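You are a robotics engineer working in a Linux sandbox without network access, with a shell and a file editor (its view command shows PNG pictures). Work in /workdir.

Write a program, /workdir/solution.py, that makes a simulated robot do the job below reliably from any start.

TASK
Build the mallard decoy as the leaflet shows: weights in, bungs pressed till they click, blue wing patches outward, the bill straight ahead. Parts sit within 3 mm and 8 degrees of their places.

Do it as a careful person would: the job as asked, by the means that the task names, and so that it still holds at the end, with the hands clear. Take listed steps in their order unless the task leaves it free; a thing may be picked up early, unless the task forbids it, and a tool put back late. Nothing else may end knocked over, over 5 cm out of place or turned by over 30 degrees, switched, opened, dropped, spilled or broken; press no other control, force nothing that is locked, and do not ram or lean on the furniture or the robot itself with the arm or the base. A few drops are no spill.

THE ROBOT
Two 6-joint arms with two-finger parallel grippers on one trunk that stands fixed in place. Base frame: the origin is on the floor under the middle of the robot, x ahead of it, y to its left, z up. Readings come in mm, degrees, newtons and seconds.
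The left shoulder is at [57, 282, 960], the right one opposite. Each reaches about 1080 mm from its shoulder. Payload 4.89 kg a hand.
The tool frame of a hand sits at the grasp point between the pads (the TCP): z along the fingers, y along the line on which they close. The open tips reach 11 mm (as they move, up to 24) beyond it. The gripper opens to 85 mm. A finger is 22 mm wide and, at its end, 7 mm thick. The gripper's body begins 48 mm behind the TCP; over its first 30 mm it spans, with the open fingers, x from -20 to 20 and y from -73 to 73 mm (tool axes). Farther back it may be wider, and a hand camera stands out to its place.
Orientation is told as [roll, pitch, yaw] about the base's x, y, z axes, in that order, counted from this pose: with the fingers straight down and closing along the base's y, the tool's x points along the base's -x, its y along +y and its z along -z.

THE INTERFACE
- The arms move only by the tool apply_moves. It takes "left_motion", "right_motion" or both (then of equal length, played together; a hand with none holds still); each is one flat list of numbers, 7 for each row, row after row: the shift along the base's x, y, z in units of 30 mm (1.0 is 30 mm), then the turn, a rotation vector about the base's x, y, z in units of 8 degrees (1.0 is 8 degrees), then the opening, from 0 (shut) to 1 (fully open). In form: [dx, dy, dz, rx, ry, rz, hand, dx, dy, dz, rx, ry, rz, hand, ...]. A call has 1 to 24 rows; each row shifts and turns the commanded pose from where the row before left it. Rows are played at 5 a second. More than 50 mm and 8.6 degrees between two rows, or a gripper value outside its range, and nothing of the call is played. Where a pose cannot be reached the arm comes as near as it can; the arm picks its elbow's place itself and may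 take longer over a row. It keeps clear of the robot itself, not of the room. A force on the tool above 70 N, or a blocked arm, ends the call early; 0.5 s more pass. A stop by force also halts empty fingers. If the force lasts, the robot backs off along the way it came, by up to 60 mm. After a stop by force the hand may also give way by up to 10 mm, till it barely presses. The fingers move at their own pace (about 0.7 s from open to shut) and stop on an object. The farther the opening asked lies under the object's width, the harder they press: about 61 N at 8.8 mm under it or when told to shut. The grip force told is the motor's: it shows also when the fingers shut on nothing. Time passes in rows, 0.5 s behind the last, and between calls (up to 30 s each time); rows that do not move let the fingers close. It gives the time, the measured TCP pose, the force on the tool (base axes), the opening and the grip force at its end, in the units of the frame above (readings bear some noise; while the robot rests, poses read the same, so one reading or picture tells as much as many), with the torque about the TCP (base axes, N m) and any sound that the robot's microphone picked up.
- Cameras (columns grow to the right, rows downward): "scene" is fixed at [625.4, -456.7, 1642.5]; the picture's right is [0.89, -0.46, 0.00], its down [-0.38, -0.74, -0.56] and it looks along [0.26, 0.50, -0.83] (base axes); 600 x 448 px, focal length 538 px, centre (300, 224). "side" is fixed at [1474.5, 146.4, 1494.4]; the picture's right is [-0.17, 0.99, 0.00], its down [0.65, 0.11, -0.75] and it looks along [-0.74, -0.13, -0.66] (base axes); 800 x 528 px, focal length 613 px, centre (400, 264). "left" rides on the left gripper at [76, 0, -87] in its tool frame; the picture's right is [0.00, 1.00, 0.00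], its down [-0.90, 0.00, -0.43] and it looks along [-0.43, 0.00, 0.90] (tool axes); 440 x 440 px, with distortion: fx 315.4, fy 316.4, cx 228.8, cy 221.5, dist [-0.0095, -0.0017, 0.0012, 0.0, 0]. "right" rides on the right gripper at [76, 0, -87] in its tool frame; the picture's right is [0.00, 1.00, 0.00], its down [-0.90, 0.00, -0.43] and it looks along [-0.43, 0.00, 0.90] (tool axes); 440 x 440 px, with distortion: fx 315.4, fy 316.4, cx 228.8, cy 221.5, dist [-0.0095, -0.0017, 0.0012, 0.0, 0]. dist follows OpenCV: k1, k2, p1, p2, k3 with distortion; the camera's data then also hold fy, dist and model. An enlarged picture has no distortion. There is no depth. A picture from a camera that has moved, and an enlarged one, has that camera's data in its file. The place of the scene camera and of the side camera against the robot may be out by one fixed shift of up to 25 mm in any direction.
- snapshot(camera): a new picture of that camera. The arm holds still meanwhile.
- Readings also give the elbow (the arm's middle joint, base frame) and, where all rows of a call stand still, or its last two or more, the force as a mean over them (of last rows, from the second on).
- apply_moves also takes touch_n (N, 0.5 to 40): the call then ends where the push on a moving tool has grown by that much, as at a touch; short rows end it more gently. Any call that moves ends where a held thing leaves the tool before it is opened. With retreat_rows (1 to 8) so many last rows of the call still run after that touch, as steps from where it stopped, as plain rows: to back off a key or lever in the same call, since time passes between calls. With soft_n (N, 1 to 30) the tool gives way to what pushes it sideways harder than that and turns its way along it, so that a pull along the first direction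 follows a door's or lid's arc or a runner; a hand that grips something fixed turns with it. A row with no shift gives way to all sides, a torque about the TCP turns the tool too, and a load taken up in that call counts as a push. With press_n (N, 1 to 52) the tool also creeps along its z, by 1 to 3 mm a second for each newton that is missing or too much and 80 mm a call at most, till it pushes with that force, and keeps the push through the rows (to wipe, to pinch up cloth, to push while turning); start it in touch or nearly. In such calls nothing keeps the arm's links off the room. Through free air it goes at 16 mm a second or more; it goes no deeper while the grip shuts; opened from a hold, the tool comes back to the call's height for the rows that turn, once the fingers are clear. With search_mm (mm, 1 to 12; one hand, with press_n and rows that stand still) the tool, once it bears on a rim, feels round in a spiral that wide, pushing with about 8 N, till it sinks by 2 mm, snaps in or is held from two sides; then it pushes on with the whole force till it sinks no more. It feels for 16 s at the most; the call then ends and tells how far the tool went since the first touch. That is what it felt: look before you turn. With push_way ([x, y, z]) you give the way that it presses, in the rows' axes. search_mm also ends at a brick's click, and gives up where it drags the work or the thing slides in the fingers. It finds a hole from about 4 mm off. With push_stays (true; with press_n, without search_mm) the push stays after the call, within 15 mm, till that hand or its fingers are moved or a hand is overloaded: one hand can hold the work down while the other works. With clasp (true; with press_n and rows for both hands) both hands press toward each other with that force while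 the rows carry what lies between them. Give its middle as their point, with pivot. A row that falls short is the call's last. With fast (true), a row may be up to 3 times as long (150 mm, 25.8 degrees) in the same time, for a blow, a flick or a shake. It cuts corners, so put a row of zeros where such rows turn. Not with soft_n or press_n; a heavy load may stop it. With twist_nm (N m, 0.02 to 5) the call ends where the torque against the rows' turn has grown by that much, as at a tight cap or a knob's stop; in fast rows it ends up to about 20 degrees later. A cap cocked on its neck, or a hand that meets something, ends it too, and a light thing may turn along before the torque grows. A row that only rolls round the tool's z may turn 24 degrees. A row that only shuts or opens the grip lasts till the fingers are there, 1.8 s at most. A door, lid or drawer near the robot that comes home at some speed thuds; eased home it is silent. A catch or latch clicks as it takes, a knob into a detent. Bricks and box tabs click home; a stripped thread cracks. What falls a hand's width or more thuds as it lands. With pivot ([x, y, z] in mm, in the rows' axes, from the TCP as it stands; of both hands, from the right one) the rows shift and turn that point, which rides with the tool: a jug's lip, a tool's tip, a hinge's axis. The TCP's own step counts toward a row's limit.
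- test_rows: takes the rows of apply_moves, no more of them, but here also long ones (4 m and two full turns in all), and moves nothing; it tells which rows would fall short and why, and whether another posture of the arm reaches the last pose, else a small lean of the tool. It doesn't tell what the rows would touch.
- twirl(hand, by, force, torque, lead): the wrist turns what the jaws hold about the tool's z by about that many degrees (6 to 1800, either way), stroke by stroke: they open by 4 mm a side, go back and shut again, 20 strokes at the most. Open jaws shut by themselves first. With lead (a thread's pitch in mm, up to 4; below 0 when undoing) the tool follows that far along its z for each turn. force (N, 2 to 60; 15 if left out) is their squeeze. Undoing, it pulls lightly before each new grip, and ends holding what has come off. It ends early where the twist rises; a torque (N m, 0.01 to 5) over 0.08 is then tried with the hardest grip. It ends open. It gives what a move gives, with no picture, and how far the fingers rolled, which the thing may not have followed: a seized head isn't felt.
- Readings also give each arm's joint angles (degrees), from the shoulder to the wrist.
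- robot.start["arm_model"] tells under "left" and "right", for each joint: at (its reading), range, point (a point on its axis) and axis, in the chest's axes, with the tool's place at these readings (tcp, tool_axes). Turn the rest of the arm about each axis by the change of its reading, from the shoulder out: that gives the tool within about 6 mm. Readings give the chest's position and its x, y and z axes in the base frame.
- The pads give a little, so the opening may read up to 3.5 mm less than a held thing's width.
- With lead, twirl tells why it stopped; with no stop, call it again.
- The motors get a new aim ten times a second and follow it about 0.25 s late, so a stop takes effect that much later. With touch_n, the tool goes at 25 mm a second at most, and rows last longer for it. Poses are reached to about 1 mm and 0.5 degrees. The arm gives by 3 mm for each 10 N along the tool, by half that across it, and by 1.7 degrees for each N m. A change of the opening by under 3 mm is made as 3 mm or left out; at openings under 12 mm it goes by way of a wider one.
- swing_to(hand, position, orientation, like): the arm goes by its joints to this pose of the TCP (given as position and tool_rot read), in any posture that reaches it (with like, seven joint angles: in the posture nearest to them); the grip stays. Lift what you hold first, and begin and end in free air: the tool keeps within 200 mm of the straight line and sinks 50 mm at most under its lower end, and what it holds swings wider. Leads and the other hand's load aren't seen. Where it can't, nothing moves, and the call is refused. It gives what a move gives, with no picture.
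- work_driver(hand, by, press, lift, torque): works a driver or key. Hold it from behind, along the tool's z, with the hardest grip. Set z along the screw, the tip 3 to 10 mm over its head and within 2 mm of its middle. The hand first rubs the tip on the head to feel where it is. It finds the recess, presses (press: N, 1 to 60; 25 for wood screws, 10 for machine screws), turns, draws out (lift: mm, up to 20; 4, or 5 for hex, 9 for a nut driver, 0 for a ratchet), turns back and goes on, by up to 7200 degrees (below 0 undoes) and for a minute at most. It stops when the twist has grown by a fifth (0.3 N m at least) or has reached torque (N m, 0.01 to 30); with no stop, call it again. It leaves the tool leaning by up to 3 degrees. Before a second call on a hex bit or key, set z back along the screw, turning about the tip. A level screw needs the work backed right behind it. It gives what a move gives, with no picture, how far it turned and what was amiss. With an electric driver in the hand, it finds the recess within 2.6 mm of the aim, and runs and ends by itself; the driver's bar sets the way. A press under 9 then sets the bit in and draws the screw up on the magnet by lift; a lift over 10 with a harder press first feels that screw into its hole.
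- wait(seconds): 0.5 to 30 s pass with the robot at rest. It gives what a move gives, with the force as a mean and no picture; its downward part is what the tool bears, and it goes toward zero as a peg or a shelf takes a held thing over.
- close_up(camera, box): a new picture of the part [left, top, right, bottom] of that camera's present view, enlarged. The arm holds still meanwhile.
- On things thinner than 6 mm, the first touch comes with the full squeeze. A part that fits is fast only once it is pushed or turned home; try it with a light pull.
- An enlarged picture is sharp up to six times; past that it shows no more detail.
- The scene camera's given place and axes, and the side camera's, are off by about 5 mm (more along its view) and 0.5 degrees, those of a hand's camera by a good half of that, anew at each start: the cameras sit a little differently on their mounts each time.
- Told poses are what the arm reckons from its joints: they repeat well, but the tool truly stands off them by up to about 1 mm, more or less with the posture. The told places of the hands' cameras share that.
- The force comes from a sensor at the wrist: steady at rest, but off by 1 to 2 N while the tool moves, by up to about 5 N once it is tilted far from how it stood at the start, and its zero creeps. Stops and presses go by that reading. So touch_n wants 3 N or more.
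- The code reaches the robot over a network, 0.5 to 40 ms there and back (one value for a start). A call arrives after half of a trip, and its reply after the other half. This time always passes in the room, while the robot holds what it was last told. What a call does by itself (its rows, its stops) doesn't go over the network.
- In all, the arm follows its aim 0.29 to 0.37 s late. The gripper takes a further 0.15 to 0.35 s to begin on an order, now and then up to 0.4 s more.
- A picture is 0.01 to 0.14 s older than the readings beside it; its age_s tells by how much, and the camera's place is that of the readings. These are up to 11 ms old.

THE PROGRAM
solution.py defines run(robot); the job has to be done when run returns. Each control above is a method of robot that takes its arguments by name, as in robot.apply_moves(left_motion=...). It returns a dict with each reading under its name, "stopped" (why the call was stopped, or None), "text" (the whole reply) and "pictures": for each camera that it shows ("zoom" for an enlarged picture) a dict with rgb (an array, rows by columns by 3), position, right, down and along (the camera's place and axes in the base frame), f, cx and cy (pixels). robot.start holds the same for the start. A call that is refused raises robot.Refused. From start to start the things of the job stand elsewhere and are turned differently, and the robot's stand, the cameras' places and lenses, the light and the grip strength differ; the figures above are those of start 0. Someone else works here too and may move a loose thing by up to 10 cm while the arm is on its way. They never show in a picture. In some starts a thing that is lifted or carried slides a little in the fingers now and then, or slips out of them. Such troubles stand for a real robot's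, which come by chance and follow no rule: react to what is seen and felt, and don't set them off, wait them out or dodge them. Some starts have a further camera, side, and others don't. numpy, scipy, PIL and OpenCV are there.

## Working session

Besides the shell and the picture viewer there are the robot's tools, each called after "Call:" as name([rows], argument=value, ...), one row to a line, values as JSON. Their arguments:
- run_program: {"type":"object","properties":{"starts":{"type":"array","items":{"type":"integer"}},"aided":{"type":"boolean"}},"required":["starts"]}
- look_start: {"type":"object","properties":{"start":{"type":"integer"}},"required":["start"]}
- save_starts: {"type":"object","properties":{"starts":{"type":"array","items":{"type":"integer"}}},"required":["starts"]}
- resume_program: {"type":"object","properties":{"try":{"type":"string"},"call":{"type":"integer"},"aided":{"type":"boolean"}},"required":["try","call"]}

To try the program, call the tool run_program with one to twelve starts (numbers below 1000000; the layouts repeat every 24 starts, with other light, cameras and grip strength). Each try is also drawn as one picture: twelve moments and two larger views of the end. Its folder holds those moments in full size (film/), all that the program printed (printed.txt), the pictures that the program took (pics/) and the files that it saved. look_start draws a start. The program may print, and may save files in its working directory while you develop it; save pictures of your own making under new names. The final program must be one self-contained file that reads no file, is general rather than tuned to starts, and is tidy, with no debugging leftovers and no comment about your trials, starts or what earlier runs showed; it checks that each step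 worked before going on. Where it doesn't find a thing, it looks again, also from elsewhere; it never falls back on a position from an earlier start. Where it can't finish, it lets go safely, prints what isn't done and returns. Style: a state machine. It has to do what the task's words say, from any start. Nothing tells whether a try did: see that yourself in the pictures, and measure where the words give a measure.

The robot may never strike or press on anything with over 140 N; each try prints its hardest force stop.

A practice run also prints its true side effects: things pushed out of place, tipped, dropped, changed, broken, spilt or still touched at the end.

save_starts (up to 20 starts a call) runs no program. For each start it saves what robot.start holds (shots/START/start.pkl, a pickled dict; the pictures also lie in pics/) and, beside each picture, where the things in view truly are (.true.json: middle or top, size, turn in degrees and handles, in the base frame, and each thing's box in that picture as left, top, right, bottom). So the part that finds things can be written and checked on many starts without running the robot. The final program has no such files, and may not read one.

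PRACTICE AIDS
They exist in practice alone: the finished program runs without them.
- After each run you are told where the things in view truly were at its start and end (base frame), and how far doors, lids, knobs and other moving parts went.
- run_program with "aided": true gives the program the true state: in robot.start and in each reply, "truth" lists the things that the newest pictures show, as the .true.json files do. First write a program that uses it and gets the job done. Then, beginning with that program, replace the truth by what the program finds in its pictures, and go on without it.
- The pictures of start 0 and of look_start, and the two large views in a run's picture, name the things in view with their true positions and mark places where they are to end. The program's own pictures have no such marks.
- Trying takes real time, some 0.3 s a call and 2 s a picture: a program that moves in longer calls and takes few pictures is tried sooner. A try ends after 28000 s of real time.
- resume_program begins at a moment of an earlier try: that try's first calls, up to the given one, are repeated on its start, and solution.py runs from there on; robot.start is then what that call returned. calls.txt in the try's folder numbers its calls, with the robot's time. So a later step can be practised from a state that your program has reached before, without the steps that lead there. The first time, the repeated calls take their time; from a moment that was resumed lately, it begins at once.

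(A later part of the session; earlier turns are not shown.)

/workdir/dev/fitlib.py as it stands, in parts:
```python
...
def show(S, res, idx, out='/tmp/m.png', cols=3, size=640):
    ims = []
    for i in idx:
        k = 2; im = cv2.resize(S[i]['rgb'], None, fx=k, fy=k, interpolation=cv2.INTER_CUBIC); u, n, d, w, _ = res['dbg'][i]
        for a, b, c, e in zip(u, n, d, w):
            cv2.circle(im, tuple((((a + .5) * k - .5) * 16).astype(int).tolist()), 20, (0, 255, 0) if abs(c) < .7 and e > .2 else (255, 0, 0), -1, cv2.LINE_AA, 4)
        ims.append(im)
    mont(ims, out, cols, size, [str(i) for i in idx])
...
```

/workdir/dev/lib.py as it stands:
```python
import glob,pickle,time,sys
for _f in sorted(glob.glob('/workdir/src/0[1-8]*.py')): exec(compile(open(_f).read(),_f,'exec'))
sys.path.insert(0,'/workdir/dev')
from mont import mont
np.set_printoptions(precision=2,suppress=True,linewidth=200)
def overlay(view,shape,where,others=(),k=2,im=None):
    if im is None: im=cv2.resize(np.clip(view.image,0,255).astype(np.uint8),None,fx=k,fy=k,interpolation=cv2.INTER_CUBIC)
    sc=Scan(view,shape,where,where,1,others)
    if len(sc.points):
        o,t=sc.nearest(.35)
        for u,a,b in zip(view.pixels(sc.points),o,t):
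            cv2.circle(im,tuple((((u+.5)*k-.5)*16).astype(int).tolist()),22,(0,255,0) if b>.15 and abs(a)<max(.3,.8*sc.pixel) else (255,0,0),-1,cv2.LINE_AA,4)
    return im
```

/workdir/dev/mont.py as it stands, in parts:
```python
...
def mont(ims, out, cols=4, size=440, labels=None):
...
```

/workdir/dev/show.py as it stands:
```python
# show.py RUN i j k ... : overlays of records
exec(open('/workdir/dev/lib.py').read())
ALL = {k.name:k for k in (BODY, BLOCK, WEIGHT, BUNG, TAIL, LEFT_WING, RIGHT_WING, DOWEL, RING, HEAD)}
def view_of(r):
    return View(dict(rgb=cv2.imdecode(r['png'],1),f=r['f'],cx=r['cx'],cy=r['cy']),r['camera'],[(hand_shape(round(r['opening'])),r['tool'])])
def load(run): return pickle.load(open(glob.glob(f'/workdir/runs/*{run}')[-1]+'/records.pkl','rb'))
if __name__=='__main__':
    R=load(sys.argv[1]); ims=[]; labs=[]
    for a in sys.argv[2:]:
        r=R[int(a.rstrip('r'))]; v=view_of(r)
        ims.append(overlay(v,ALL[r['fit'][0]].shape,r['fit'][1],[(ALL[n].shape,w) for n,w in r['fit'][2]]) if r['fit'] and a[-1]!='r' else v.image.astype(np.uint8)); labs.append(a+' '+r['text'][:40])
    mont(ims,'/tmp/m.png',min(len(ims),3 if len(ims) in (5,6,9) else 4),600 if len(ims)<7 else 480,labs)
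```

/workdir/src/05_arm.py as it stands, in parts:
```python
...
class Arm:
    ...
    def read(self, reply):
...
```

Call:
run_program(starts=[0,1,2,3], aided=true)

```text
start 0: the program ran to its end; ended at 374 s after 202 calls; force stops 0; side effects: none; picture: runs/014_start0/film.png
truly, at the start (base frame, mm): decoy body middle [875.0, 189.0, 775.0], turned 91.0 degrees; ballast weight middle [677.0, 354.0, 755.0], turned -16.0 degrees; left wing middle [698.0, -175.0, 754.0], turned 131.0 degrees; ballast weight middle [703.0, -5.0, 755.0], turned -172.0 degrees; right wing middle [865.0, -175.0, 754.0], turned -73.0 degrees; decoy tail middle [845.0, 388.0, 756.0], turned -117.0 degrees; neck dowel middle [716.0, -67.0, 771.0], turned -89.0 degrees; neck ring middle [757.0, 139.0, 744.0], turned -79.0 degrees; decoy head middle [1043.0, -207.0, 772.0], turned -60.0 degrees; wooden bung middle [897.0, -31.0, 749.0], turned 9.0 degrees; wooden bung middle [655.0, 145.0, 749.0], turned -42.0 degrees; dowel block middle [716.0, -67.0, 750.0], turned -89.0 degrees
truly, at the end (base frame, mm): decoy body middle [875.0, 189.0, 775.0], turned 91.0 degrees; ballast weight middle [843.0, 204.0, 775.0], turned 84.0 degrees; left wing middle [845.0, 177.0, 814.0], turned 91.0 degrees; ballast weight middle [906.0, 205.0, 775.0], turned 126.0 degrees; right wing middle [906.0, 178.0, 814.0], turned 91.0 degrees; decoy tail middle [877.0, 78.0, 816.0], turned 91.0 degrees; neck dowel middle [808.0, -1.0, 746.0], turned 29.0 degrees; neck ring middle [757.0, 139.0, 744.0], turned -79.0 degrees; decoy head middle [1043.0, -207.0, 772.0], turned -60.0 degrees; wooden bung middle [906.0, 205.0, 802.0], turned 91.0 degrees; wooden bung middle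 [844.0, 204.0, 802.0], turned 91.0 degrees; dowel block middle [716.0, -67.0, 750.0], turned -89.0 degrees
12 -0.09 -0.08] n 145
    #74 body: 0.98 n 98 [-0.2  -0.14 -0.36  0.   -0.03 -0.12]
    align off 0.72 0.66
== SEAT right wing   [call 173 t 315.3 cpu 28]
    over: [-0.05  0.42 13.03 -0.05  0.12 -0.15]
    seat: touched True height 0.83 want 0.0 F [ 0.4 -0.2  0.9]
    #75 load: snug 0.91 [ 0.06 -0.01 -0.03 -0.3   0.12 -0.16] slid 0.91 [ 0.09 -0.01 -0.07 -0.37  0.15 -0.18] n 137
    #76 body: 1.00 n 94 [-0.25  0.16 -0.51  0.   -0.05  0.03]
    seated at [ 0.12  0.32  0.84 -0.35 -0.05 -0.01]
== CHECK right wing   [call 178 t 322.4 cpu 28]
    #77 body: 0.94 n 174 [ 0.46  0.12 -0.37 -0.01 -0.03  0.06]
    #78 seated: 0.83 n 151 [-0.27  0.05  0.54  0.04  0.15 -0.31]
== PLAN dowel   [call 179 t 322.4 cpu 28]
    plan left final True cost 0.0 part [716. -67. 746.   0.   0. -89.] grip [-0.    0.   56.81  0.    0.    0.  ]
== FETCH dowel   [call 179 t 322.4 cpu 29]
    #79 fetch: 0.92 n 243 [ 0.1   0.83 -0.36  0.01  0.03 -0.  ]
== GRASP dowel   [call 181 t 327.1 cpu 29]
    at grasp: off [-0.39  0.17 -0.86  0.11 -0.03  0.2 ] force [0.4 0.7 0.7]
    shut: 12.0 of 11.8 force [0.2 0.6 0.8] [-0.39  0.17 -0.96  0.11 -0.03  0.2 ]
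== CARRY dowel   [call 184 t 333.7 cpu 29]
    #80 load: snug 0.91 [-0.35  0.15 -0.13  0.61 -0.17  0.06] slid 0.91 [-0.46  0.15  0.02  0.62 -0.11  0.42] n 278
      !! stopped: stopped in row 18 (left hand): the held thing left the tool; the commanded pose is now the measured one
      ~~ heard: thud
    carried: stopped in row 18 (left hand): the held thing left the tool; the commanded pose is now the measured one 0.0
    LOST: 0.0 at [801.9  66.  913.3]
== SURVEY dowel   [call 186 t 338.0 cpu 30]
    #81 survey
    #82 survey
    #83 survey
    #84 survey
    #85 survey
    #86 survey
    TILTED {'name': 'neck dowel', 'centre': [808.0, -1.0, 746.0], 'size': [12.0, 12.0, 50.0], 'yaw': 29.0, 'tilt': 90, 'foot_top_z': [738.0, 754.0]}
Traceback (most recent call last):
  File "solution.py", line 1444, in run
    b = LAST['builder'] = Builder(spy); b.run()
                                        ~~~~~^^
  File "solution.py", line 1085, in run
    state = getattr(self, state.name.lower())()
  File "solution.py", line 1170, in survey
    aided_survey(self)  # dev
    ~~~~~~~~~~~~^^^^^^
  File "solution.py", line 1408, in aided_survey
    if t['tilt'] > 3 and t['name'] in NAMES: print('    TILTED', t); raise RuntimeError('tilted')
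                                                                     ^^^^^^^^^^^^^^^^^^^^^^^^^^^^
RuntimeError: tilted

start 1: the program ran to its end; ended at 240 s after 134 calls; force stops 0; side effects: none; picture: runs/014_start1/film.png
truly, at the start (base frame, mm): decoy body middle [913.0, -126.0, 775.0], turned -98.0 degrees; ballast weight middle [799.0, 168.0, 755.0], turned 77.0 degrees; left wing middle [703.0, -425.0, 754.0], turned 163.0 degrees; ballast weight middle [772.0, -28.0, 755.0], turned 0.0 degrees; right wing middle [833.0, -486.0, 754.0], turned -66.0 degrees; decoy tail middle [937.0, 153.0, 756.0], turned -2.0 degrees; neck dowel middle [741.0, -275.0, 771.0], turned -83.0 degrees; neck ring middle [694.0, -58.0, 744.0], turned -44.0 degrees; decoy head middle [855.0, -346.0, 772.0], turned 7.0 degrees; wooden bung middle [766.0, -146.0, 749.0], turned -87.0 degrees; wooden bung middle [671.0, 158.0, 749.0], turned 54.0 degrees
truly, at the end (base frame, mm): decoy body middle [912.0, -126.0, 775.0], turned -98.0 degrees; ballast weight middle [880.0, -137.0, 775.0], turned -22.0 degrees; left wing middle [703.0, -425.0, 754.0], turned 163.0 degrees; ballast weight middle [941.0, -146.0, 775.0], turned 22.0 degrees; right wing middle [833.0, -486.0, 754.0], turned -66.0 degrees; decoy tail middle [897.0, 228.0, 752.0], turned 21.0 degrees; neck dowel middle [741.0, -275.0, 771.0], turned -83.0 degrees; neck ring middle [694.0, -58.0, 744.0], turned -44.0 degrees; decoy head middle [855.0, -346.0, 772.0], turned 7.0 degrees; wooden bung middle [941.0, -146.0, 802.0], turned 21.0 degrees; wooden bung middle [879.0, -137.0, 802.0], turned -98.0 degrees; dowel block middle [741.0, -275.0, 750.0], turned -83.0 degrees;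 decoy leaflet middle [1130.0, -246.0, 873.0], turned -91.0 degrees
6]
    seat: touched True height -1.96 want -9.0 F [ 0.5  0.3 -0.1]
    press 12: F [ 1.   0.7 11.7] above floor -0.6 None
    press 24: F [-2.1  0.2 20.1] above floor inf None
      ~~ heard: snap
    press 32: F [-1.3 -1.1 31.1] above floor inf None
    #42 load: snug 0.82 [-0.34  0.02 -0.57  0.2  -0.8   0.1 ] slid 0.81 [-0.21  0.02 -0.74  0.23 -0.74 -0.25] n 227
    #43 body: 0.97 n 148 [ 0.17 -0.36  0.99 -0.   -0.    0.16]
    seated at [ 0.39  0.02 -9.07  0.12 -0.65  0.13]
== CHECK bung   [call 108 t 180.3 cpu 14]
    #44 body: 0.89 n 429 [ 0.13 -0.03  1.25  0.02  0.02 -0.06]
    #45 seated: 0.86 n 201 [-0.16 -0.04  0.27 -0.    0.08 -0.  ]
== PLAN tail   [call 109 t 180.3 cpu 14]
    plan left final True cost 10.2 part [954.69 152.38 740.     0.     0.    -2.  ] grip [ -9.54  -4.    29.63   9.84 -24.94  -2.18]
== FETCH tail   [call 109 t 180.3 cpu 17]
    #46 fetch: 0.72 n 215 [-0.54  0.68  0.06  0.01  0.14  0.01]
== GRASP tail   [call 113 t 195.2 cpu 17]
    at grasp: off [-0.39  0.25 -0.1   0.04  0.04  0.08] force [ 1.9  0.1 -0.9]
    shut: 48.7 of 48.9 force [ 1.9  0.1 -0.7] [-0.47  0.39 -0.26 -0.06  0.04  0.08]
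== CARRY tail   [call 116 t 202.6 cpu 17]
    #47 load: snug 0.82 [-0.32  0.2  -0.13 -0.1  -0.16 -0.12] slid 0.81 [-0.34  0.21 -0.11 -0.16 -0.17 -0.1 ] n 205
      !! stopped: stopped in row 7 (left hand): the held thing left the tool; the commanded pose is now the measured one
      ~~ heard: thud
    carried: stopped in row 7 (left hand): the held thing left the tool; the commanded pose is now the measured one 8.4
    LOST: 8.4 at [948.5  93.4 872.3]
== SURVEY tail   [call 118 t 204.8 cpu 17]
    #48 survey
    #49 survey
    #50 survey
    #51 survey
    #52 survey
    #53 survey
    TILTED {'name': 'decoy tail', 'centre': [897.0, 228.0, 752.0], 'size': [71.0, 50.0, 31.0], 'yaw': 21.0, 'tilt': 39, 'foot_top_z': [716.0, 788.0]}
Traceback (most recent call last):
  File "solution.py", line 1444, in run
    b = LAST['builder'] = Builder(spy); b.run()
                                        ~~~~~^^
  File "solution.py", line 1085, in run
    state = getattr(self, state.name.lower())()
  File "solution.py", line 1170, in survey
    aided_survey(self)  # dev
    ~~~~~~~~~~~~^^^^^^
  File "solution.py", line 1408, in aided_survey
    if t['tilt'] > 3 and t['name'] in NAMES: print('    TILTED', t); raise RuntimeError('tilted')
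                                                                     ^^^^^^^^^^^^^^^^^^^^^^^^^^^^
RuntimeError: tilted

start 2: the program ran to its end; ended at 585 s after 295 calls; force stops 0; side effects: none; picture: runs/014_start2/film.png
truly, at the start (base frame, mm): decoy body middle [867.0, 105.0, 775.0], turned -81.0 degrees; ballast weight middle [672.0, 100.0, 755.0], turned -47.0 degrees; left wing middle [790.0, -268.0, 754.0], turned 149.0 degrees; ballast weight middle [693.0, 259.0, 755.0], turned 5.0 degrees; right wing middle [907.0, -145.0, 754.0], turned 10.0 degrees; decoy tail middle [795.0, 383.0, 756.0], turned -109.0 degrees; neck dowel middle [680.0, 3.0, 771.0], turned -74.0 degrees; neck ring middle [1022.0, 228.0, 744.0], turned -177.0 degrees; decoy head middle [1087.0, -187.0, 772.0], turned 19.0 degrees; wooden bung middle [752.0, 306.0, 749.0], turned -32.0 degrees; wooden bung middle [917.0, 359.0, 749.0], turned 84.0 degrees; dowel block middle [680.0, 3.0, 750.0], turned -74.0 degrees
truly, at the end (base frame, mm): decoy body middle [872.0, 105.0, 775.0], turned -81.0 degrees; ballast weight middle [905.0, 94.0, 775.0], turned -20.0 degrees; left wing middle [901.0, 121.0, 814.0], turned -82.0 degrees; ballast weight middle [843.0, 85.0, 775.0], turned -83.0 degrees; right wing middle [839.0, 111.0, 814.0], turned -81.0 degrees; decoy tail middle [855.0, 215.0, 816.0], turned -81.0 degrees; neck dowel middle [885.0, 18.0, 804.0], turned -36.0 degrees; neck ring middle [884.0, 18.0, 805.0], turned 125.0 degrees; decoy head middle [889.0, -11.0, 842.0], turned -81.0 degrees; wooden bung middle [905.0, 94.0, 802.0], turned -22.0 degrees; wooden bung middle [843.0, 85.0, 802.0], turned -82.0 degrees
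5] slid 0.82 [-0.13 -0.11  0.31 -1.2  -0.42 -1.01] n 134
    carried: None 44.8
== SET_DOWN head   [call 265 t 516.7 cpu 44]
    #113 load: snug 0.87 [-0.02 -0.04  0.08 -0.02 -0.01  0.02] slid 0.86 [-0.02  0.05  0.08 -0.34  0.01 -0.24] n 137
    set down: True [ 720.97 -120.07  740.11   -0.08   -0.46   -0.18]
== PLAN head   [call 270 t 524.1 cpu 45]
    plan left final True cost 1.2 part [ 720.97 -120.07  740.11   -0.08   -0.46   -0.18] grip [  7.66  -0.01  45.38 -23.49   0.   178.46]
== FETCH head   [call 270 t 524.1 cpu 47]
    #114 fetch: 0.91 n 207 [ 0.1  -0.21 -0.49 -0.   -0.02 -0.53]
== GRASP head   [call 275 t 543.3 cpu 47]
    at grasp: off [ 0.9   0.28 -0.11 -0.07  0.13 -0.18] force [-0.5 -2.3  0.1]
    shut: 44.8 of 44.1 force [-0.4 -2.4  1. ] [ 0.94  0.38 -0.61 -0.07  0.13 -0.18]
== CARRY head   [call 278 t 551.0 cpu 47]
    #115 load: snug 0.85 [ 0.23  0.33  0.19  0.28 -0.26  0.29] slid 0.86 [ 0.26  0.27  0.16  0.59 -0.31  0.48] n 197
    carried: None 44.8
== ALIGN head   [call 281 t 561.3 cpu 48]
    #116 load: snug 0.77 [-0.08 -0.06  0.11 -0.14  0.3  -0.11] slid 0.77 [ 0.71 -0.1  -0.17  0.48 -1.64  0.38] n 191
    #117 body: 1.00 n 59 [-1.15 -0.31 -0.    0.    0.   -0.29]
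    #118 load: snug 0.76 [-0.08  0.04 -0.14 -0.07  0.18 -0.08] slid 0.76 [ 0.78  0.09 -0.33 -0.71 -2.01 -0.31] n 195
    #119 body: 0.96 n 55 [ 0.35 -0.26 -0.01 -0.   -0.   -0.02]
    align off 0.87 0.33
== SEAT head   [call 284 t 563.2 cpu 48]
    over: [ 0.08 -0.02 30.48 -0.29  0.21  0.05]
    seat: touched False height 8.38 want 9.0 F [-0.6 -1.   4.6]
    #120 load: snug 0.79 [ 0.38 -0.2  -0.34 -0.24  1.22  0.09] slid 0.81 [ 0.56  0.02 -1.19  0.49  0.94  0.1 ] n 199
    #121 body: 0.92 n 63 [ 0.12  0.11 -0.08  0.   -0.   -0.04]
    seated at [ 1.    0.27  8.64 -0.48 -0.97 -0.04]
== CHECK head   [call 289 t 571.7 cpu 49]
    #122 body: 0.66 n 79 [ 0.29  0.06 -0.04  0.   -0.    0.  ]
    #123 seated: 0.89 n 183 [ 0.48  0.24  1.39 -0.1  -0.07  0.19]
== PLAN    [call 290 t 571.7 cpu 49]
== INSPECT    [call 290 t 571.7 cpu 49]
    #124 body: 0.84 n 357 [ 0.78  0.1  -0.01  0.02  0.    0.14]
    #125 seated: 0.90 n 49 [-0.17  0.66 -0.22  0.09  0.49  0.71]
    tail: True
    #126 seated: 0.88 n 159 [-0.3  -0.13  0.73 -0.15 -0.03 -0.4 ]
    left wing: True
    #127 seated: 0.93 n 159 [-0.17  0.21  1.23  0.65  0.3   0.23]
    right wing: True
    #128 seated: 0.65 n 129 [-0.32  0.32  0.73 -0.02 -0.54 -0.43]
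    head: True
== FINISH    [call 292 t 575.2 cpu 49]
The decoy is built.

start 3: the program ran to its end; ended at 461 s after 249 calls; force stops 0; side effects: dc head is still touched; picture: runs/014_start3/film.png
truly, at the start (base frame, mm): decoy body middle [870.0, -17.0, 775.0], turned -90.0 degrees; ballast weight middle [736.0, 48.0, 755.0], turned -118.0 degrees; left wing middle [851.0, -433.0, 754.0], turned -92.0 degrees; ballast weight middle [651.0, 221.0, 755.0], turned -143.0 degrees; right wing middle [813.0, -249.0, 754.0], turned 78.0 degrees; decoy tail middle [901.0, 205.0, 756.0], turned 12.0 degrees; neck dowel middle [709.0, -224.0, 771.0], turned -64.0 degrees; neck ring middle [752.0, 359.0, 744.0], turned 134.0 degrees; decoy head middle [991.0, 26.0, 772.0], turned -84.0 degrees; wooden bung middle [750.0, -137.0, 749.0], turned 124.0 degrees; wooden bung middle [788.0, 223.0, 749.0], turned 111.0 degrees; dowel block middle [709.0, -224.0, 750.0], turned -64.0 degrees
truly, at the end (base frame, mm): decoy body middle [870.0, -17.0, 775.0], turned -90.0 degrees; ballast weight middle [901.0, -32.0, 775.0], turned 30.0 degrees; left wing middle [901.0, -5.0, 814.0], turned -90.0 degrees; ballast weight middle [838.0, -32.0, 775.0], turned -91.0 degrees; right wing middle [839.0, -4.0, 814.0], turned -90.0 degrees; decoy tail middle [870.0, 95.0, 816.0], turned -90.0 degrees; neck dowel middle [869.0, -104.0, 804.0], turned -90.0 degrees; neck ring middle [870.0, -104.0, 805.0], turned -16.0 degrees; decoy head middle [443.0, 451.0, 1046.0], turned -180.0 degrees; wooden bung middle [901.0, -32.0, 802.0], turned 30.0 degrees; wooden bung middle [839.0, -32.0, 802.0], turned -30.0 degrees; dowel block middle [709.0,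 -224.0, 750.0], turned -64.0 degrees; decoy leaflet middle [1171.0, 76.0, 873.0], turned -82.0 degrees
] slid 0.91 [ 0.05  0.04 -0.08 -0.06  0.17  0.1 ] n 330
    #94 body: 0.85 n 131 [ 0.03  0.28 -0.34  0.01  0.03  0.12]
    align off 0.63 0.55
== SEAT ring   [call 219 t 395.0 cpu 31]
    over: [ 0.22  0.02 30.22 -0.15 -0.19 75.22]
    seat: touched False height -0.37 want 0.0 F [-1.1 -0.1  5.1]
    #95 load: snug 0.94 [ 0.03 -0.02 -0.11  0.05  0.12 -0.06] slid 0.95 [ 0.11 -0.02 -0.22 -0.14  0.18 -0.6 ] n 211
    #96 body: 0.85 n 169 [ 0.31  0.05 -0.73  0.02  0.01 -0.16]
    seated at [-0.05  0.08  0.38 -0.13 -0.16 75.43]
== CHECK ring   [call 224 t 403.9 cpu 31]
    #97 body: 0.81 n 235 [-0.05 -0.18 -0.48  0.03  0.03  0.02]
    #98 seated: 0.86 n 309 [-0.02  0.01  0.39  0.05 -0.03  0.  ]
== PLAN head   [call 225 t 403.9 cpu 31]
    plan left final True cost 15.9 part [987.86  55.84 740.     0.     0.   -84.  ] grip [ -0.91  -1.54  49.99 -68.1   -7.18 164.4 ]
== FETCH head   [call 225 t 403.9 cpu 38]
    #99 fetch: 0.83 n 200 [ 0.72 -0.81 -0.95 -0.02  0.02 -0.34]
== GRASP head   [call 228 t 418.6 cpu 38]
    at grasp: off [ 0.38 -0.74  0.25  0.06  0.26  0.18] force [-0.1  0.6  1.6]
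    shut: 44.8 of 44.4 force [0.2 0.7 1.8] [ 0.45 -0.77  0.04  0.06  0.26  0.18]
== CARRY head   [call 231 t 426.1 cpu 38]
    #100 load: snug 0.83 [ 0.69 -0.6   0.36  0.06 -0.43 -0.3 ] slid 0.83 [ 0.83 -0.64  0.24  0.04 -0.55 -0.27] n 191
    carried: None 44.4
== ALIGN head   [call 233 t 429.8 cpu 38]
    #101 load: snug 0.80 [-0.09 -0.08  0.19 -0.11 -0.    0.14] slid 0.83 [-0.55 -0.18  1.17  0.05  0.33  0.73] n 166
    #102 body: 0.32 n 28 [-5.24 -0.13  0.01 -0.    0.   -0.26]
== SURVEY head   [call 234 t 429.8 cpu 39]
    #103 survey
    #104 survey
    #105 survey
    #106 survey
    #107 survey
    #108 survey
    TILTED {'name': 'decoy head', 'centre': [443.0, 451.0, 1046.0], 'size': [106.0, 45.0, 64.0], 'yaw': -180.0, 'tilt': 46, 'foot_top_z': [985.0, 1107.0]}
Traceback (most recent call last):
  File "solution.py", line 1444, in run
    b = LAST['builder'] = Builder(spy); b.run()
                                        ~~~~~^^
  File "solution.py", line 1085, in run
    state = getattr(self, state.name.lower())()
  File "solution.py", line 1170, in survey
    aided_survey(self)  # dev
    ~~~~~~~~~~~~^^^^^^
  File "solution.py", line 1408, in aided_survey
    if t['tilt'] > 3 and t['name'] in NAMES: print('    TILTED', t); raise RuntimeError('tilted')
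                                                                     ^^^^^^^^^^^^^^^^^^^^^^^^^^^^
RuntimeError: tilted
```

```bash
cd /workdir; grep -h "press\|search\|seat:\|seated\|snap\|== SEAT\|stopped\|plan " runs/014_start2/printed.txt | cut -c1-190 | head -90; grep -h "press\|search\|snap" runs/014_start3/printed.txt runs/014_start0/printed.txt runs/014_start1/printed.txt | cut -c1-150; grep "body:" runs/014_start2/printed.txt | awk '{print}' | cut -c1-100
```

```text
    plan left final True cost 0.1 part [672. 100. 740.   0.   0. -47.] grip [-0.87  0.   42.16  0.   -5.    0.  ]
== SEAT weight   [call 45 t 79.0 cpu 6]
    seat: touched False height -13.81 want -12.0 F [ 0.6 -0.4 -0.6]
    seated at [ -0.16  -0.33 -13.7   -0.48   0.09  59.9 ]
    #15 seated: 0.61 n 41 [-0.16 -0.1  -0.46  0.06 -0.14 -0.  ]
    plan left final True cost 0.0 part [693. 259. 740.   0.   0.   5.] grip [-0.    0.   41.73  0.    0.    0.  ]
== SEAT weight   [call 61 t 104.0 cpu 8]
    seat: touched False height -14.25 want -12.0 F [ 0.1 -1.1  1. ]
    seated at [ -0.25  -0.01 -14.1    0.24   0.35   0.37]
    #25 seated: 0.52 n 42 [-0.13 -0.07 -0.3   0.05 -0.09  0.  ]
    plan left final True cost 0.1 part [752. 306. 740.   0.   0. -32.] grip [-1.2  0.  35.4  0.  -5.   0. ]
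== SEAT bung   [call 77 t 129.0 cpu 11]
    seat: touched True height -2.80 want -9.0 F [-0.6 -1.2  0.7]
    press 12: F [-0.4  0.3 11.2] above floor -0.8 None
    press 24: F [-2.  -0.8 19.4] above floor inf None
      ~~ heard: snap
    press 32: F [-2.6  0.2 30.6] above floor inf None
    seated at [ 0.29  0.15 -9.13 -0.02 -0.43 59.79]
    #35 seated: 0.84 n 197 [-0.14 -0.09  0.53  0.07 -0.01 -0.  ]
    plan left final True cost 0.0 part [917. 359. 740.   0.   0.  84.] grip [-0.    0.   34.97  0.    0.    0.  ]
== SEAT bung   [call 100 t 171.9 cpu 14]
    seat: touched True height -2.68 want -9.0 F [ 0.5 -1.7  0.8]
    press 12: F [ 1.7 -2.4  9.9] above floor -0.8 None
      ~~ heard: snap
    press 24: F [-1.7 -1.1 19.3] above floor inf None
    seated at [-0.12  0.06 -8.06  0.38 -0.33 -0.02]
    #45 seated: 0.82 n 237 [-0.33  0.07  1.27  0.38 -0.1   0.  ]
    plan left final True cost 0.0 part [ 789.24  366.26  740.     -0.     -0.   -109.  ] grip [ -2.5    0.01  23.48   0.     0.   180.  ]
== SEAT tail   [call 121 t 210.3 cpu 17]
    seat: touched True height -0.32 want 0.0 F [-0.7 -0.8  1.4]
    seated at [ 0.36  0.33 -0.09 -0.09 -0.06  0.26]
    #55 seated: 0.81 n 126 [ 0.06  0.31 -0.62  0.07  0.51  0.17]
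    plan right final False cost 7.4 part [ 766.76 -254.42  740.      0.      0.    149.  ] grip [-4.   -0.03 24.85  0.    0.    1.3 ]
    plan left final True cost 0.4 part [ 736.71 -159.97  740.35   -0.1     0.06    0.07] grip [-4.82 -0.05 25.3   0.06 -5.    1.3 ]
== SEAT left wing   [call 154 t 287.4 cpu 24]
    seat: touched True height 0.16 want 0.0 F [ 0.2 -0.7  2. ]
    seated at [-0.44  0.53  0.06  0.38 -0.03 -0.28]
    #68 seated: 0.85 n 200 [-0.24  0.45  0.08 -0.06 -0.12 -0.37]
    plan right final True cost 7.6 part [ 933.57 -140.65  740.      0.      0.     10.  ] grip [-5.31 -3.77 29.66  9.94 -5.1  -1.73]
== SEAT right wing   [call 173 t 326.5 cpu 28]
    seat: touched True height 18.82 want 0.0 F [-4.7 -0.7 12.9]
      !! stopped: stopped in row 3 (right hand): the held thing left the tool; the commanded pose is now the measured one
    plan left final True cost 3.4 part [843.89  84.36 801.     0.     0.   -81.  ] grip [ -3.02  -1.69  27.59   7.71  -7.89 178.58]
== SEAT right wing   [call 206 t 398.1 cpu 30]
    seat: touched True height 0.82 want 0.0 F [-1.  -1.8  1.5]
    seated at [ 0.33 -0.07  0.77  0.01  0.08  0.28]
    #90 seated: 0.80 n 152 [-0.05  0.18  0.55  0.25  0.13  0.46]
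    plan left final True cost 0.4 part [680.   3. 746.   0.   0. -74.] grip [ -1.47   0.    57.54   0.   -10.     0.  ]
== SEAT dowel   [call 223 t 426.2 cpu 33]
    seat: touched True height -1.66 want -22.0 F [-0.3 -1.7  1.1]
    press 12: F [-2.  -0.8 11. ] above floor -1.2 None
    press 24: F [-1.2 -2.8 19.6] above floor 14.5 None
    press 32: F [-0.6 -1.4 22.7] above floor 2.0 None
    press 40: F [ 0.  -1.6 35.2] above floor -9.2 None
    press 46: F [-2.2 -0.8 45.6] above floor -9.2 None
    seated at [  3.99   3.86 -24.88   0.66  -1.75  44.89]
    #100 seated: 0.90 n 110 [ 0.17  0.35 -0.24 -0.37  0.51 -0.  ]
    plan left final True cost 2.3 part [1022.  228.  740.   -0.   -0. -177.] grip [  4.05  -2.34  25.66   5.24  19.54 -29.69]
== SEAT ring   [call 247 t 469.7 cpu 36]
    seat: touched True height 26.08 want 0.0 F [-0.2 -0.3 -0.9]
    press 12: F [-1.9  0.3  6.1] above floor -25.3 None
    seated at [  -0.26   -0.1     0.65    0.16   -0.08 -150.25]
    #110 seated: 0.65 n 381 [-0.   -0.11  1.5  -0.19  0.03 -0.  ]
    plan right final False cost 12.5 part [1058.63 -196.77  740.      0.      0.     19.  ] grip [  6.01  -0.01  44.2    0.   -40.     0.  ]
    plan left final True cost 1.2 part [ 720.97 -120.07  740.11   -0.08   -0.46   -0.18] grip [  7.66  -0.01  45.38 -23.49   0.   178.46]
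== SEAT head   [call 284 t 563.2 cpu 48]
    seat: touched False height 8.38 want 9.0 F [-0.6 -1.   4.6]
    seated at [ 1.    0.27  8.64 -0.48 -0.97 -0.04]
    #123 seated: 0.89 n 183 [ 0.48  0.24  1.39 -0.1  -0.07  0.19]
    #125 seated: 0.90 n 49 [-0.17  0.66 -0.22  0.09  0.49  0.71]
    #126 seated: 0.88 n 159 [-0.3  -0.13  0.73 -0.15 -0.03 -0.4 ]
    #127 seated: 0.93 n 159 [-0.17  0.21  1.23  0.65  0.3   0.23]
    #128 seated: 0.65 n 129 [-0.32  0.32  0.73 -0.02 -0.54 -0.43]
    press 12: F [-0.1 -1.  11.2] above floor -1.3 None
      ~~ heard: snap
    press 24: F [-2.8 -2.5 22.6] above floor inf None
    press 12: F [ 0.   0.6 11.4] above floor -0.6 None
    press 24: F [-2.6  1.9 21.9] above floor inf None
      ~~ heard: snap
    press 32: F [-2.9  0.2 31.2] above floor inf None
    press 12: F [-1.7 -1.3 11.2] above floor -3.1 None
    press 12: F [-2.2 -0.5 11.2] above floor -0.2 None
    press 24: F [-3.6  0.2 22.8] above floor 16.2 None
    press 32: F [-3.2 -0.1 27.7] above floor 10.5 None
    press 40: F [-1.  -0.7 28.5] above floor -5.0 None
    press 46: F [-5.2 -0.1 45.4] above floor -10.0 None
    press 52: F [ 0.  -0.5 51.9] above floor -10.1 None
    press 12: F [ 1.2  1.4 10.3] above floor inf None
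    press 24: F [-2.5  0.2 23.6] above floor inf None
    press 32: F [-1.9 -0.5 31.6] above floor inf None
    press 40: F [-1.2 -1.6 40. ] above floor inf None
    press 46: F [-0.8  0.4 46.6] above floor inf None
    press 52: F [-2.6  0.  52.3] above floor inf None
    press 52: F [-0.4 -0.4 50.6] above floor inf None
    pressed to [  0.21  -0.54 -22.37   0.28   0.26  -0.2 ]
    press 12: F [-0.1 -0.5 12.7] above floor -1.1 None
    press 24: F [-2.5 -0.1 23.3] above floor inf None
      ~~ heard: snap
    press 32: F [-1.5  1.3 26.9] above floor inf None
    press 12: F [-1.3  0.7 11.8] above floor -0.8 None
    press 24: F [-2.6  1.6 22.4] above floor inf None
      ~~ heard: snap
    press 32: F [-2.4  1.3 29.8] above floor inf None
    press 12: F [-0.7 -1.4 11.1] above floor -0.8 None
    press 24: F [-1.9  0.  24. ] above floor inf None
      ~~ heard: snap
    press 32: F [-0.3 -0.5 26.3] above floor inf None
    press 12: F [ 1.   0.7 11.7] above floor -0.6 None
    press 24: F [-2.1  0.2 20.1] above floor inf None
      ~~ heard: snap
    press 32: F [-1.3 -1.1 31.1] above floor inf None
    #9 body: 0.95 n 525 [ 0.52  0.19  0.11  0.01  0.04 -0.26]
    #11 body: 0.97 n 203 [ 0.08  0.12 -0.   -0.01 -0.02  0.08]
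    #13 body: 0.98 n 157 [-0.02  0.11 -0.05 -0.   -0.03  0.02]
    #14 body: 0.95 n 337 [-0.05 -0.2   0.07 -0.01  0.   -0.19]
    #19 body: 0.96 n 449 [ 0.   -0.04  0.08  0.02  0.06  0.06]
    #21 body: 1.00 n 161 [ 0.15  0.09  0.31  0.02 -0.01  0.03]
    #23 body: 0.99 n 111 [-0.23 -0.09  0.15  0.02 -0.   -0.1 ]
    #24 body: 0.98 n 263 [ 0.19  0.05  0.25  0.01 -0.01  0.08]
    #29 body: 0.95 n 519 [ 0.03 -0.03  0.12  0.    0.03 -0.01]
    #31 body: 0.98 n 197 [-0.06  0.01  0.01 -0.01 -0.01  0.14]
    #33 body: 0.98 n 167 [ 0.37 -0.18  0.09 -0.01 -0.01 -0.11]
    #34 body: 0.94 n 337 [ 0.14 -0.17  0.03 -0.01 -0.01 -0.2 ]
    #39 body: 0.92 n 548 [-0.16  0.07  0.07  0.02  0.03  0.09]
    #41 body: 1.00 n 178 [ 0.06  0.07  0.13  0.03 -0.   -0.01]
    #43 body: 1.00 n 134 [ 0.12 -0.25  0.26  0.03 -0.01 -0.05]
    #44 body: 0.91 n 430 [ 0.11  0.04  0.41  0.05 -0.    0.04]
    #49 body: 0.95 n 322 [-0.01  0.17  0.14  0.02 -0.   -0.06]
    #51 body: 0.99 n 139 [ 0.18  0.07  0.27 -0.    0.    0.06]
    #53 body: 0.99 n 103 [-0.17 -0.14  0.21 -0.   -0.    0.01]
    #54 body: 0.94 n 258 [ 0.17  0.09  0.23  0.    0.   -0.02]
    #62 body: 0.90 n 382 [-0.03 -0.38  0.41  0.02  0.01 -0.06]
    #64 body: 0.91 n 373 [-0.3   0.04  0.58  0.01  0.03  0.08]
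    #66 body: 0.89 n 341 [-0.02 -0.09  0.75 -0.02  0.02  0.02]
    #67 body: 0.81 n 386 [ 0.02  0.18  0.68 -0.01  0.04  0.04]
    #72 body: 1.00 n 158 [-0.02  0.04  0.06  0.02  0.04 -0.13]
    #74 body: 0.95 n 149 [ 0.18 -0.04 -0.08  0.03  0.02  0.08]
    #84 body: 0.94 n 193 [-0.18  0.46 -0.06 -0.    0.01 -0.06]
    #86 body: 0.97 n 105 [ 0.01 -0.11 -0.04  0.01  0.01 -0.09]
    #88 body: 0.98 n 90 [-0.25 -0.63  0.    0.    0.   -0.18]
    #89 body: 0.95 n 167 [ 0.06  0.06 -0.08  0.01 -0.    0.09]
    #94 body: 0.83 n 181 [-0.11  0.3  -0.32  0.    0.02  0.41]
    #96 body: 0.96 n 128 [ 0.19 -0.28 -0.08  0.   -0.01 -0.38]
    #98 body: 0.92 n 103 [-0.02 -0.36  0.15  0.01 -0.02 -0.22]
    #99 body: 0.76 n 173 [-0.03 -0.25  0.11  0.02  0.01  0.08]
    #104 body: 0.96 n 84 [-1.01  0.21 -0.14 -0.   -0.    0.17]
    #106 body: 0.96 n 69 [ 0.69  0.2  -0.12  0.   -0.    0.02]
    #108 body: 0.97 n 200 [ 0.08 -0.09 -0.02 -0.01 -0.02 -0.05]
    #109 body: 0.87 n 197 [-0.29 -0.   -0.44 -0.    0.02  0.03]
    #117 body: 1.00 n 59 [-1.15 -0.31 -0.    0.    0.   -0.29]
    #119 body: 0.96 n 55 [ 0.35 -0.26 -0.01 -0.   -0.   -0.02]
    #121 body: 0.92 n 63 [ 0.12  0.11 -0.08  0.   -0.   -0.04]
    #122 body: 0.66 n 79 [ 0.29  0.06 -0.04  0.   -0.    0.  ]
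    #124 body: 0.84 n 357 [ 0.78  0.1  -0.01  0.02  0.    0.14]
```

```bash
cd /workdir; OMP_NUM_THREADS=1 python3 - <<'E'
exec(open('/workdir/dev/show.py').read().split("if __name__")[0])
ims=[];labs=[]
for run,i in (('014_start3',99),('014_start3',102),('014_start2',117),('014_start2',119),('014_start2',128),('014_start1',49),('014_start1',50),('014_start0',83)):
    r=load(run)[i]; v=view_of(r)
    ims.append(overlay(v,ALL[r['fit'][0]].shape,r['fit'][1],[(ALL[n].shape,w) for n,w in r['fit'][2]]) if r['fit'] else v.image.astype(np.uint8)); labs.append(f'{run} {i}')
mont(ims,'/tmp/m.png',4,480,labs)
E
```

```text
(no output)
```

View /tmp/m.png

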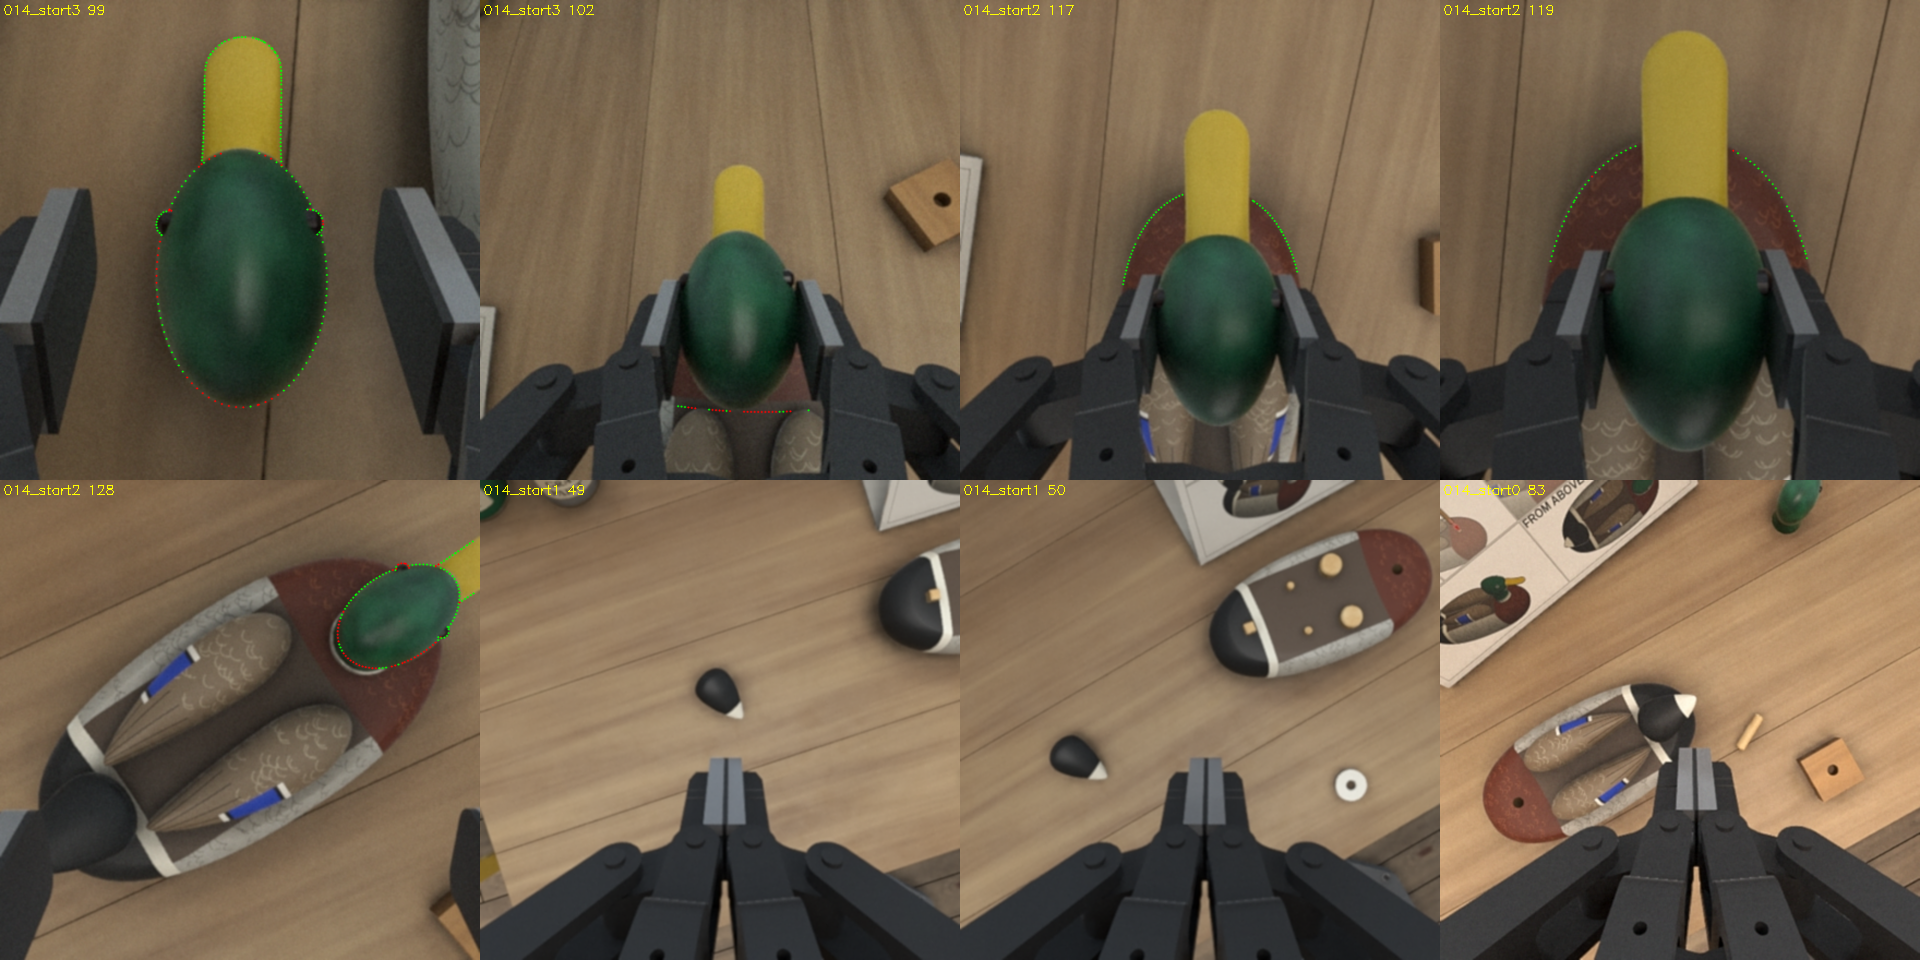

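```bash
cd /workdir; awk '/== PLAN right wing/{f=1} /== PLAN dowel/{f=0} f' runs/014_start2/printed.txt | cut -c1-200 | head -60; awk '/== SEAT dowel/{f=1} /== PLAN ring/{f=0} f' runs/014_start3/printed.txt | cut -c1-200; sed -n '168,182p' runs/014_start2/calls.txt | cut -c1-300; python3 dev/show.py 014_start2 69 70 72r 74r 75 76 77 83
```

```text
== PLAN right wing   [call 160 t 294.9 cpu 24]
    plan right final True cost 7.6 part [ 933.57 -140.65  740.      0.      0.     10.  ] grip [-5.31 -3.77 29.66  9.94 -5.1  -1.73]
== FETCH right wing   [call 160 t 294.9 cpu 26]
    #69 fetch: 0.78 n 217 [ 0.05  0.62  0.43 -0.06  0.   -0.33]
== GRASP right wing   [call 165 t 312.2 cpu 26]
    at grasp: off [-0.02 -0.09 -0.52  0.08 -0.19  0.07] force [ 0.7 -0.7  0.4]
    shut: 39.6 of 41.1 force [ 0.6 -0.4  0.5] [-0.05 -0.03 -0.92  0.08 -0.19  0.07]
== CARRY right wing   [call 168 t 319.0 cpu 26]
    #70 load: snug 0.91 [ 0.1   0.29  0.29  0.1   0.03 -0.49] slid 0.91 [ 0.07  0.29  0.34  0.1   0.01 -0.49] n 212
    carried: None 39.6
== ALIGN right wing   [call 170 t 324.4 cpu 27]
    #71 load: snug 0.86 [ 0.2  -0.02  0.04  0.12  0.58  0.11] slid 0.90 [ 0.27 -0.05  0.14  0.11  0.88  0.14] n 195
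    #72 body: 1.00 n 158 [-0.02  0.04  0.06  0.02  0.04 -0.13]
    #73 load: snug 0.91 [-0.07 -0.02 -0.16 -0.09 -0.31  0.01] slid 0.92 [-0.06 -0.01 -0.18 -0.1  -0.32  0.01] n 215
    #74 body: 0.95 n 149 [ 0.18 -0.04 -0.08  0.03  0.02  0.08]
    align off 0.74 0.26
== SEAT right wing   [call 173 t 326.5 cpu 28]
    over: [ 0.1   0.52 13.12  0.24 -0.1  -0.03]
    seat: touched True height 18.82 want 0.0 F [-4.7 -0.7 12.9]
    LOST: 0.0 at [833.3  90.5 849.9]
== SURVEY right wing   [call 175 t 329.5 cpu 28]
      !! stopped: stopped in row 3 (right hand): the held thing left the tool; the commanded pose is now the measured one
    #75 survey
    #76 survey
    #77 survey
    #78 survey
    #79 survey
    #80 survey
== PLAN right wing   [call 194 t 373.1 cpu 29]
    plan left final True cost 3.4 part [843.89  84.36 801.     0.     0.   -81.  ] grip [ -3.02  -1.69  27.59   7.71  -7.89 178.58]
== FETCH right wing   [call 194 t 373.1 cpu 29]
    #81 fetch: 0.86 n 198 [ 0.54  0.27  0.95 -0.    0.01  0.48]
== GRASP right wing   [call 198 t 387.0 cpu 29]
    at grasp: off [-0.38 -0.52  0.92  0.09  0.    0.11] force [-0.3 -1.6  1.9]
    shut: 41.2 of 41.0 force [-0.3 -2.2  2.4] [-0.4  -0.54  0.72  0.09  0.    0.11]
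== CARRY right wing   [call 201 t 394.6 cpu 29]
    #82 load: snug 0.91 [ 0.01 -0.58  0.47  0.01  0.25 -0.37] slid 0.92 [-0.06 -0.57  0.59 -0.02  0.16 -0.37] n 161
    carried: None 41.2
== ALIGN right wing   [call 203 t 396.2 cpu 30]
    #83 load: snug 0.83 [-0.   -0.06  0.    0.13 -0.04  0.  ] slid 0.83 [ 0.   -0.06  0.    0.18 -0.05 -0.  ] n 126
    #84 body: 0.94 n 193 [-0.18  0.46 -0.06 -0.    0.01 -0.06]
    #85 load: snug 0.87 [-0.07  0.05  0.08 -0.13 -0.15 -0.03] slid 0.86 [-0.12  0.06  0.16 -0.29 -0.35 -0.04] n 151
    #86 body: 0.97 n 105 [ 0.01 -0.11 -0.04  0.01  0.01 -0.09]
    align off 0.69 0.38
== SEAT right wing   [call 206 t 398.1 cpu 30]
    over: [-0.1  -0.63 12.71 -0.08 -0.19  0.03]
    seat: touched True height 0.82 want 0.0 F [-1.  -1.8  1.5]
    #87 load: snug 0.88 [-0.03  0.03  0.03 -0.21 -0.24 -0.04] slid 0.87 [ 0.07 -0.   -0.09 -0.3  -0.23 -0.12] n 155
    #88 body: 0.98 n 90 [-0.25 -0.63  0.    0.    0.   -0.18]
    seated at [ 0.33 -0.07  0.77  0.01  0.08  0.28]
== CHECK right wing   [call 211 t 406.1 cpu 31]
    #89 body: 0.95 n 167 [ 0.06  0.06 -0.08  0.01 -0.    0.09]
    #90 seated: 0.80 n 152 [-0.05  0.18  0.55  0.25  0.13  0.46]
== SEAT dowel   [call 177 t 312.4 cpu 27]
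    over: [ 0.07  0.38  2.7  -0.04  0.12 -0.25]
    seat: touched True height -2.00 want -22.0 F [0.  0.1 1.4]
    press 12: F [-2.2 -0.5 11.2] above floor -0.2 None
    press 24: F [-3.6  0.2 22.8] above floor 16.2 None
    press 32: F [-3.2 -0.1 27.7] above floor 10.5 None
    press 40: F [-1.  -0.7 28.5] above floor -5.0 None
    press 46: F [-5.2 -0.1 45.4] above floor -10.0 None
    press 52: F [ 0.  -0.5 51.9] above floor -10.1 None
    #82 load: snug 0.34 [ 0.35 -0.04  0.29 -0.06 -0.18 -0.  ] slid 0.71 [-3.63 -0.07 -5.61 -0.23 -1.36  0.11] n 87
    #83 body: 0.89 n 88 [ 0.05 -0.47  0.19  0.   -0.01 -0.11]
    seated at [  4.3    0.42 -26.39   1.24  -1.42  -0.48]
== CHECK dowel   [call 190 t 335.9 cpu 27]
    #84 body: 0.87 n 187 [ 0.2   0.04  0.11 -0.    0.02 -0.18]
    #85 seated: 0.69 n 108 [ 0.47 -0.14 -2.31  0.18  0.59  0.  ]
== PRESS dowel   [call 191 t 335.9 cpu 27]
    #86 body: 0.89 n 157 [-0.13  0.05 -0.15  0.01  0.02  0.24]
    press 12: F [ 1.2  1.4 10.3] above floor inf None
    press 24: F [-2.5  0.2 23.6] above floor inf None
    press 32: F [-1.9 -0.5 31.6] above floor inf None
    press 40: F [-1.2 -1.6 40. ] above floor inf None
    press 46: F [-0.8  0.4 46.6] above floor inf None
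    press 52: F [-2.6  0.  52.3] above floor inf None
    press 52: F [-0.4 -0.4 50.6] above floor inf None
    pressed to [  0.21  -0.54 -22.37   0.28   0.26  -0.2 ]
== CHECK dowel   [call 204 t 359.4 cpu 28]
    #87 body: 0.90 n 167 [ 0.03  0.35 -0.07  0.02  0.02  0.07]
    #88 seated: 0.84 n 111 [-0.15 -0.07  0.31  0.82  0.06  0.  ]
168 319.0 s apply_moves
169 319.1 s close_up
170 324.4 s apply_moves
171 324.4 s close_up
172 326.5 s apply_moves
173 326.5 s close_up
174 328.2 s apply_moves
175 329.5 s apply_moves
176 330.9 s apply_moves
177 336.4 s apply_moves
178 338.5 s apply_moves
179 338.6 s close_up
180 344.2 s apply_moves
181 346.5 s apply_moves
182 349.2 s apply_moves
```

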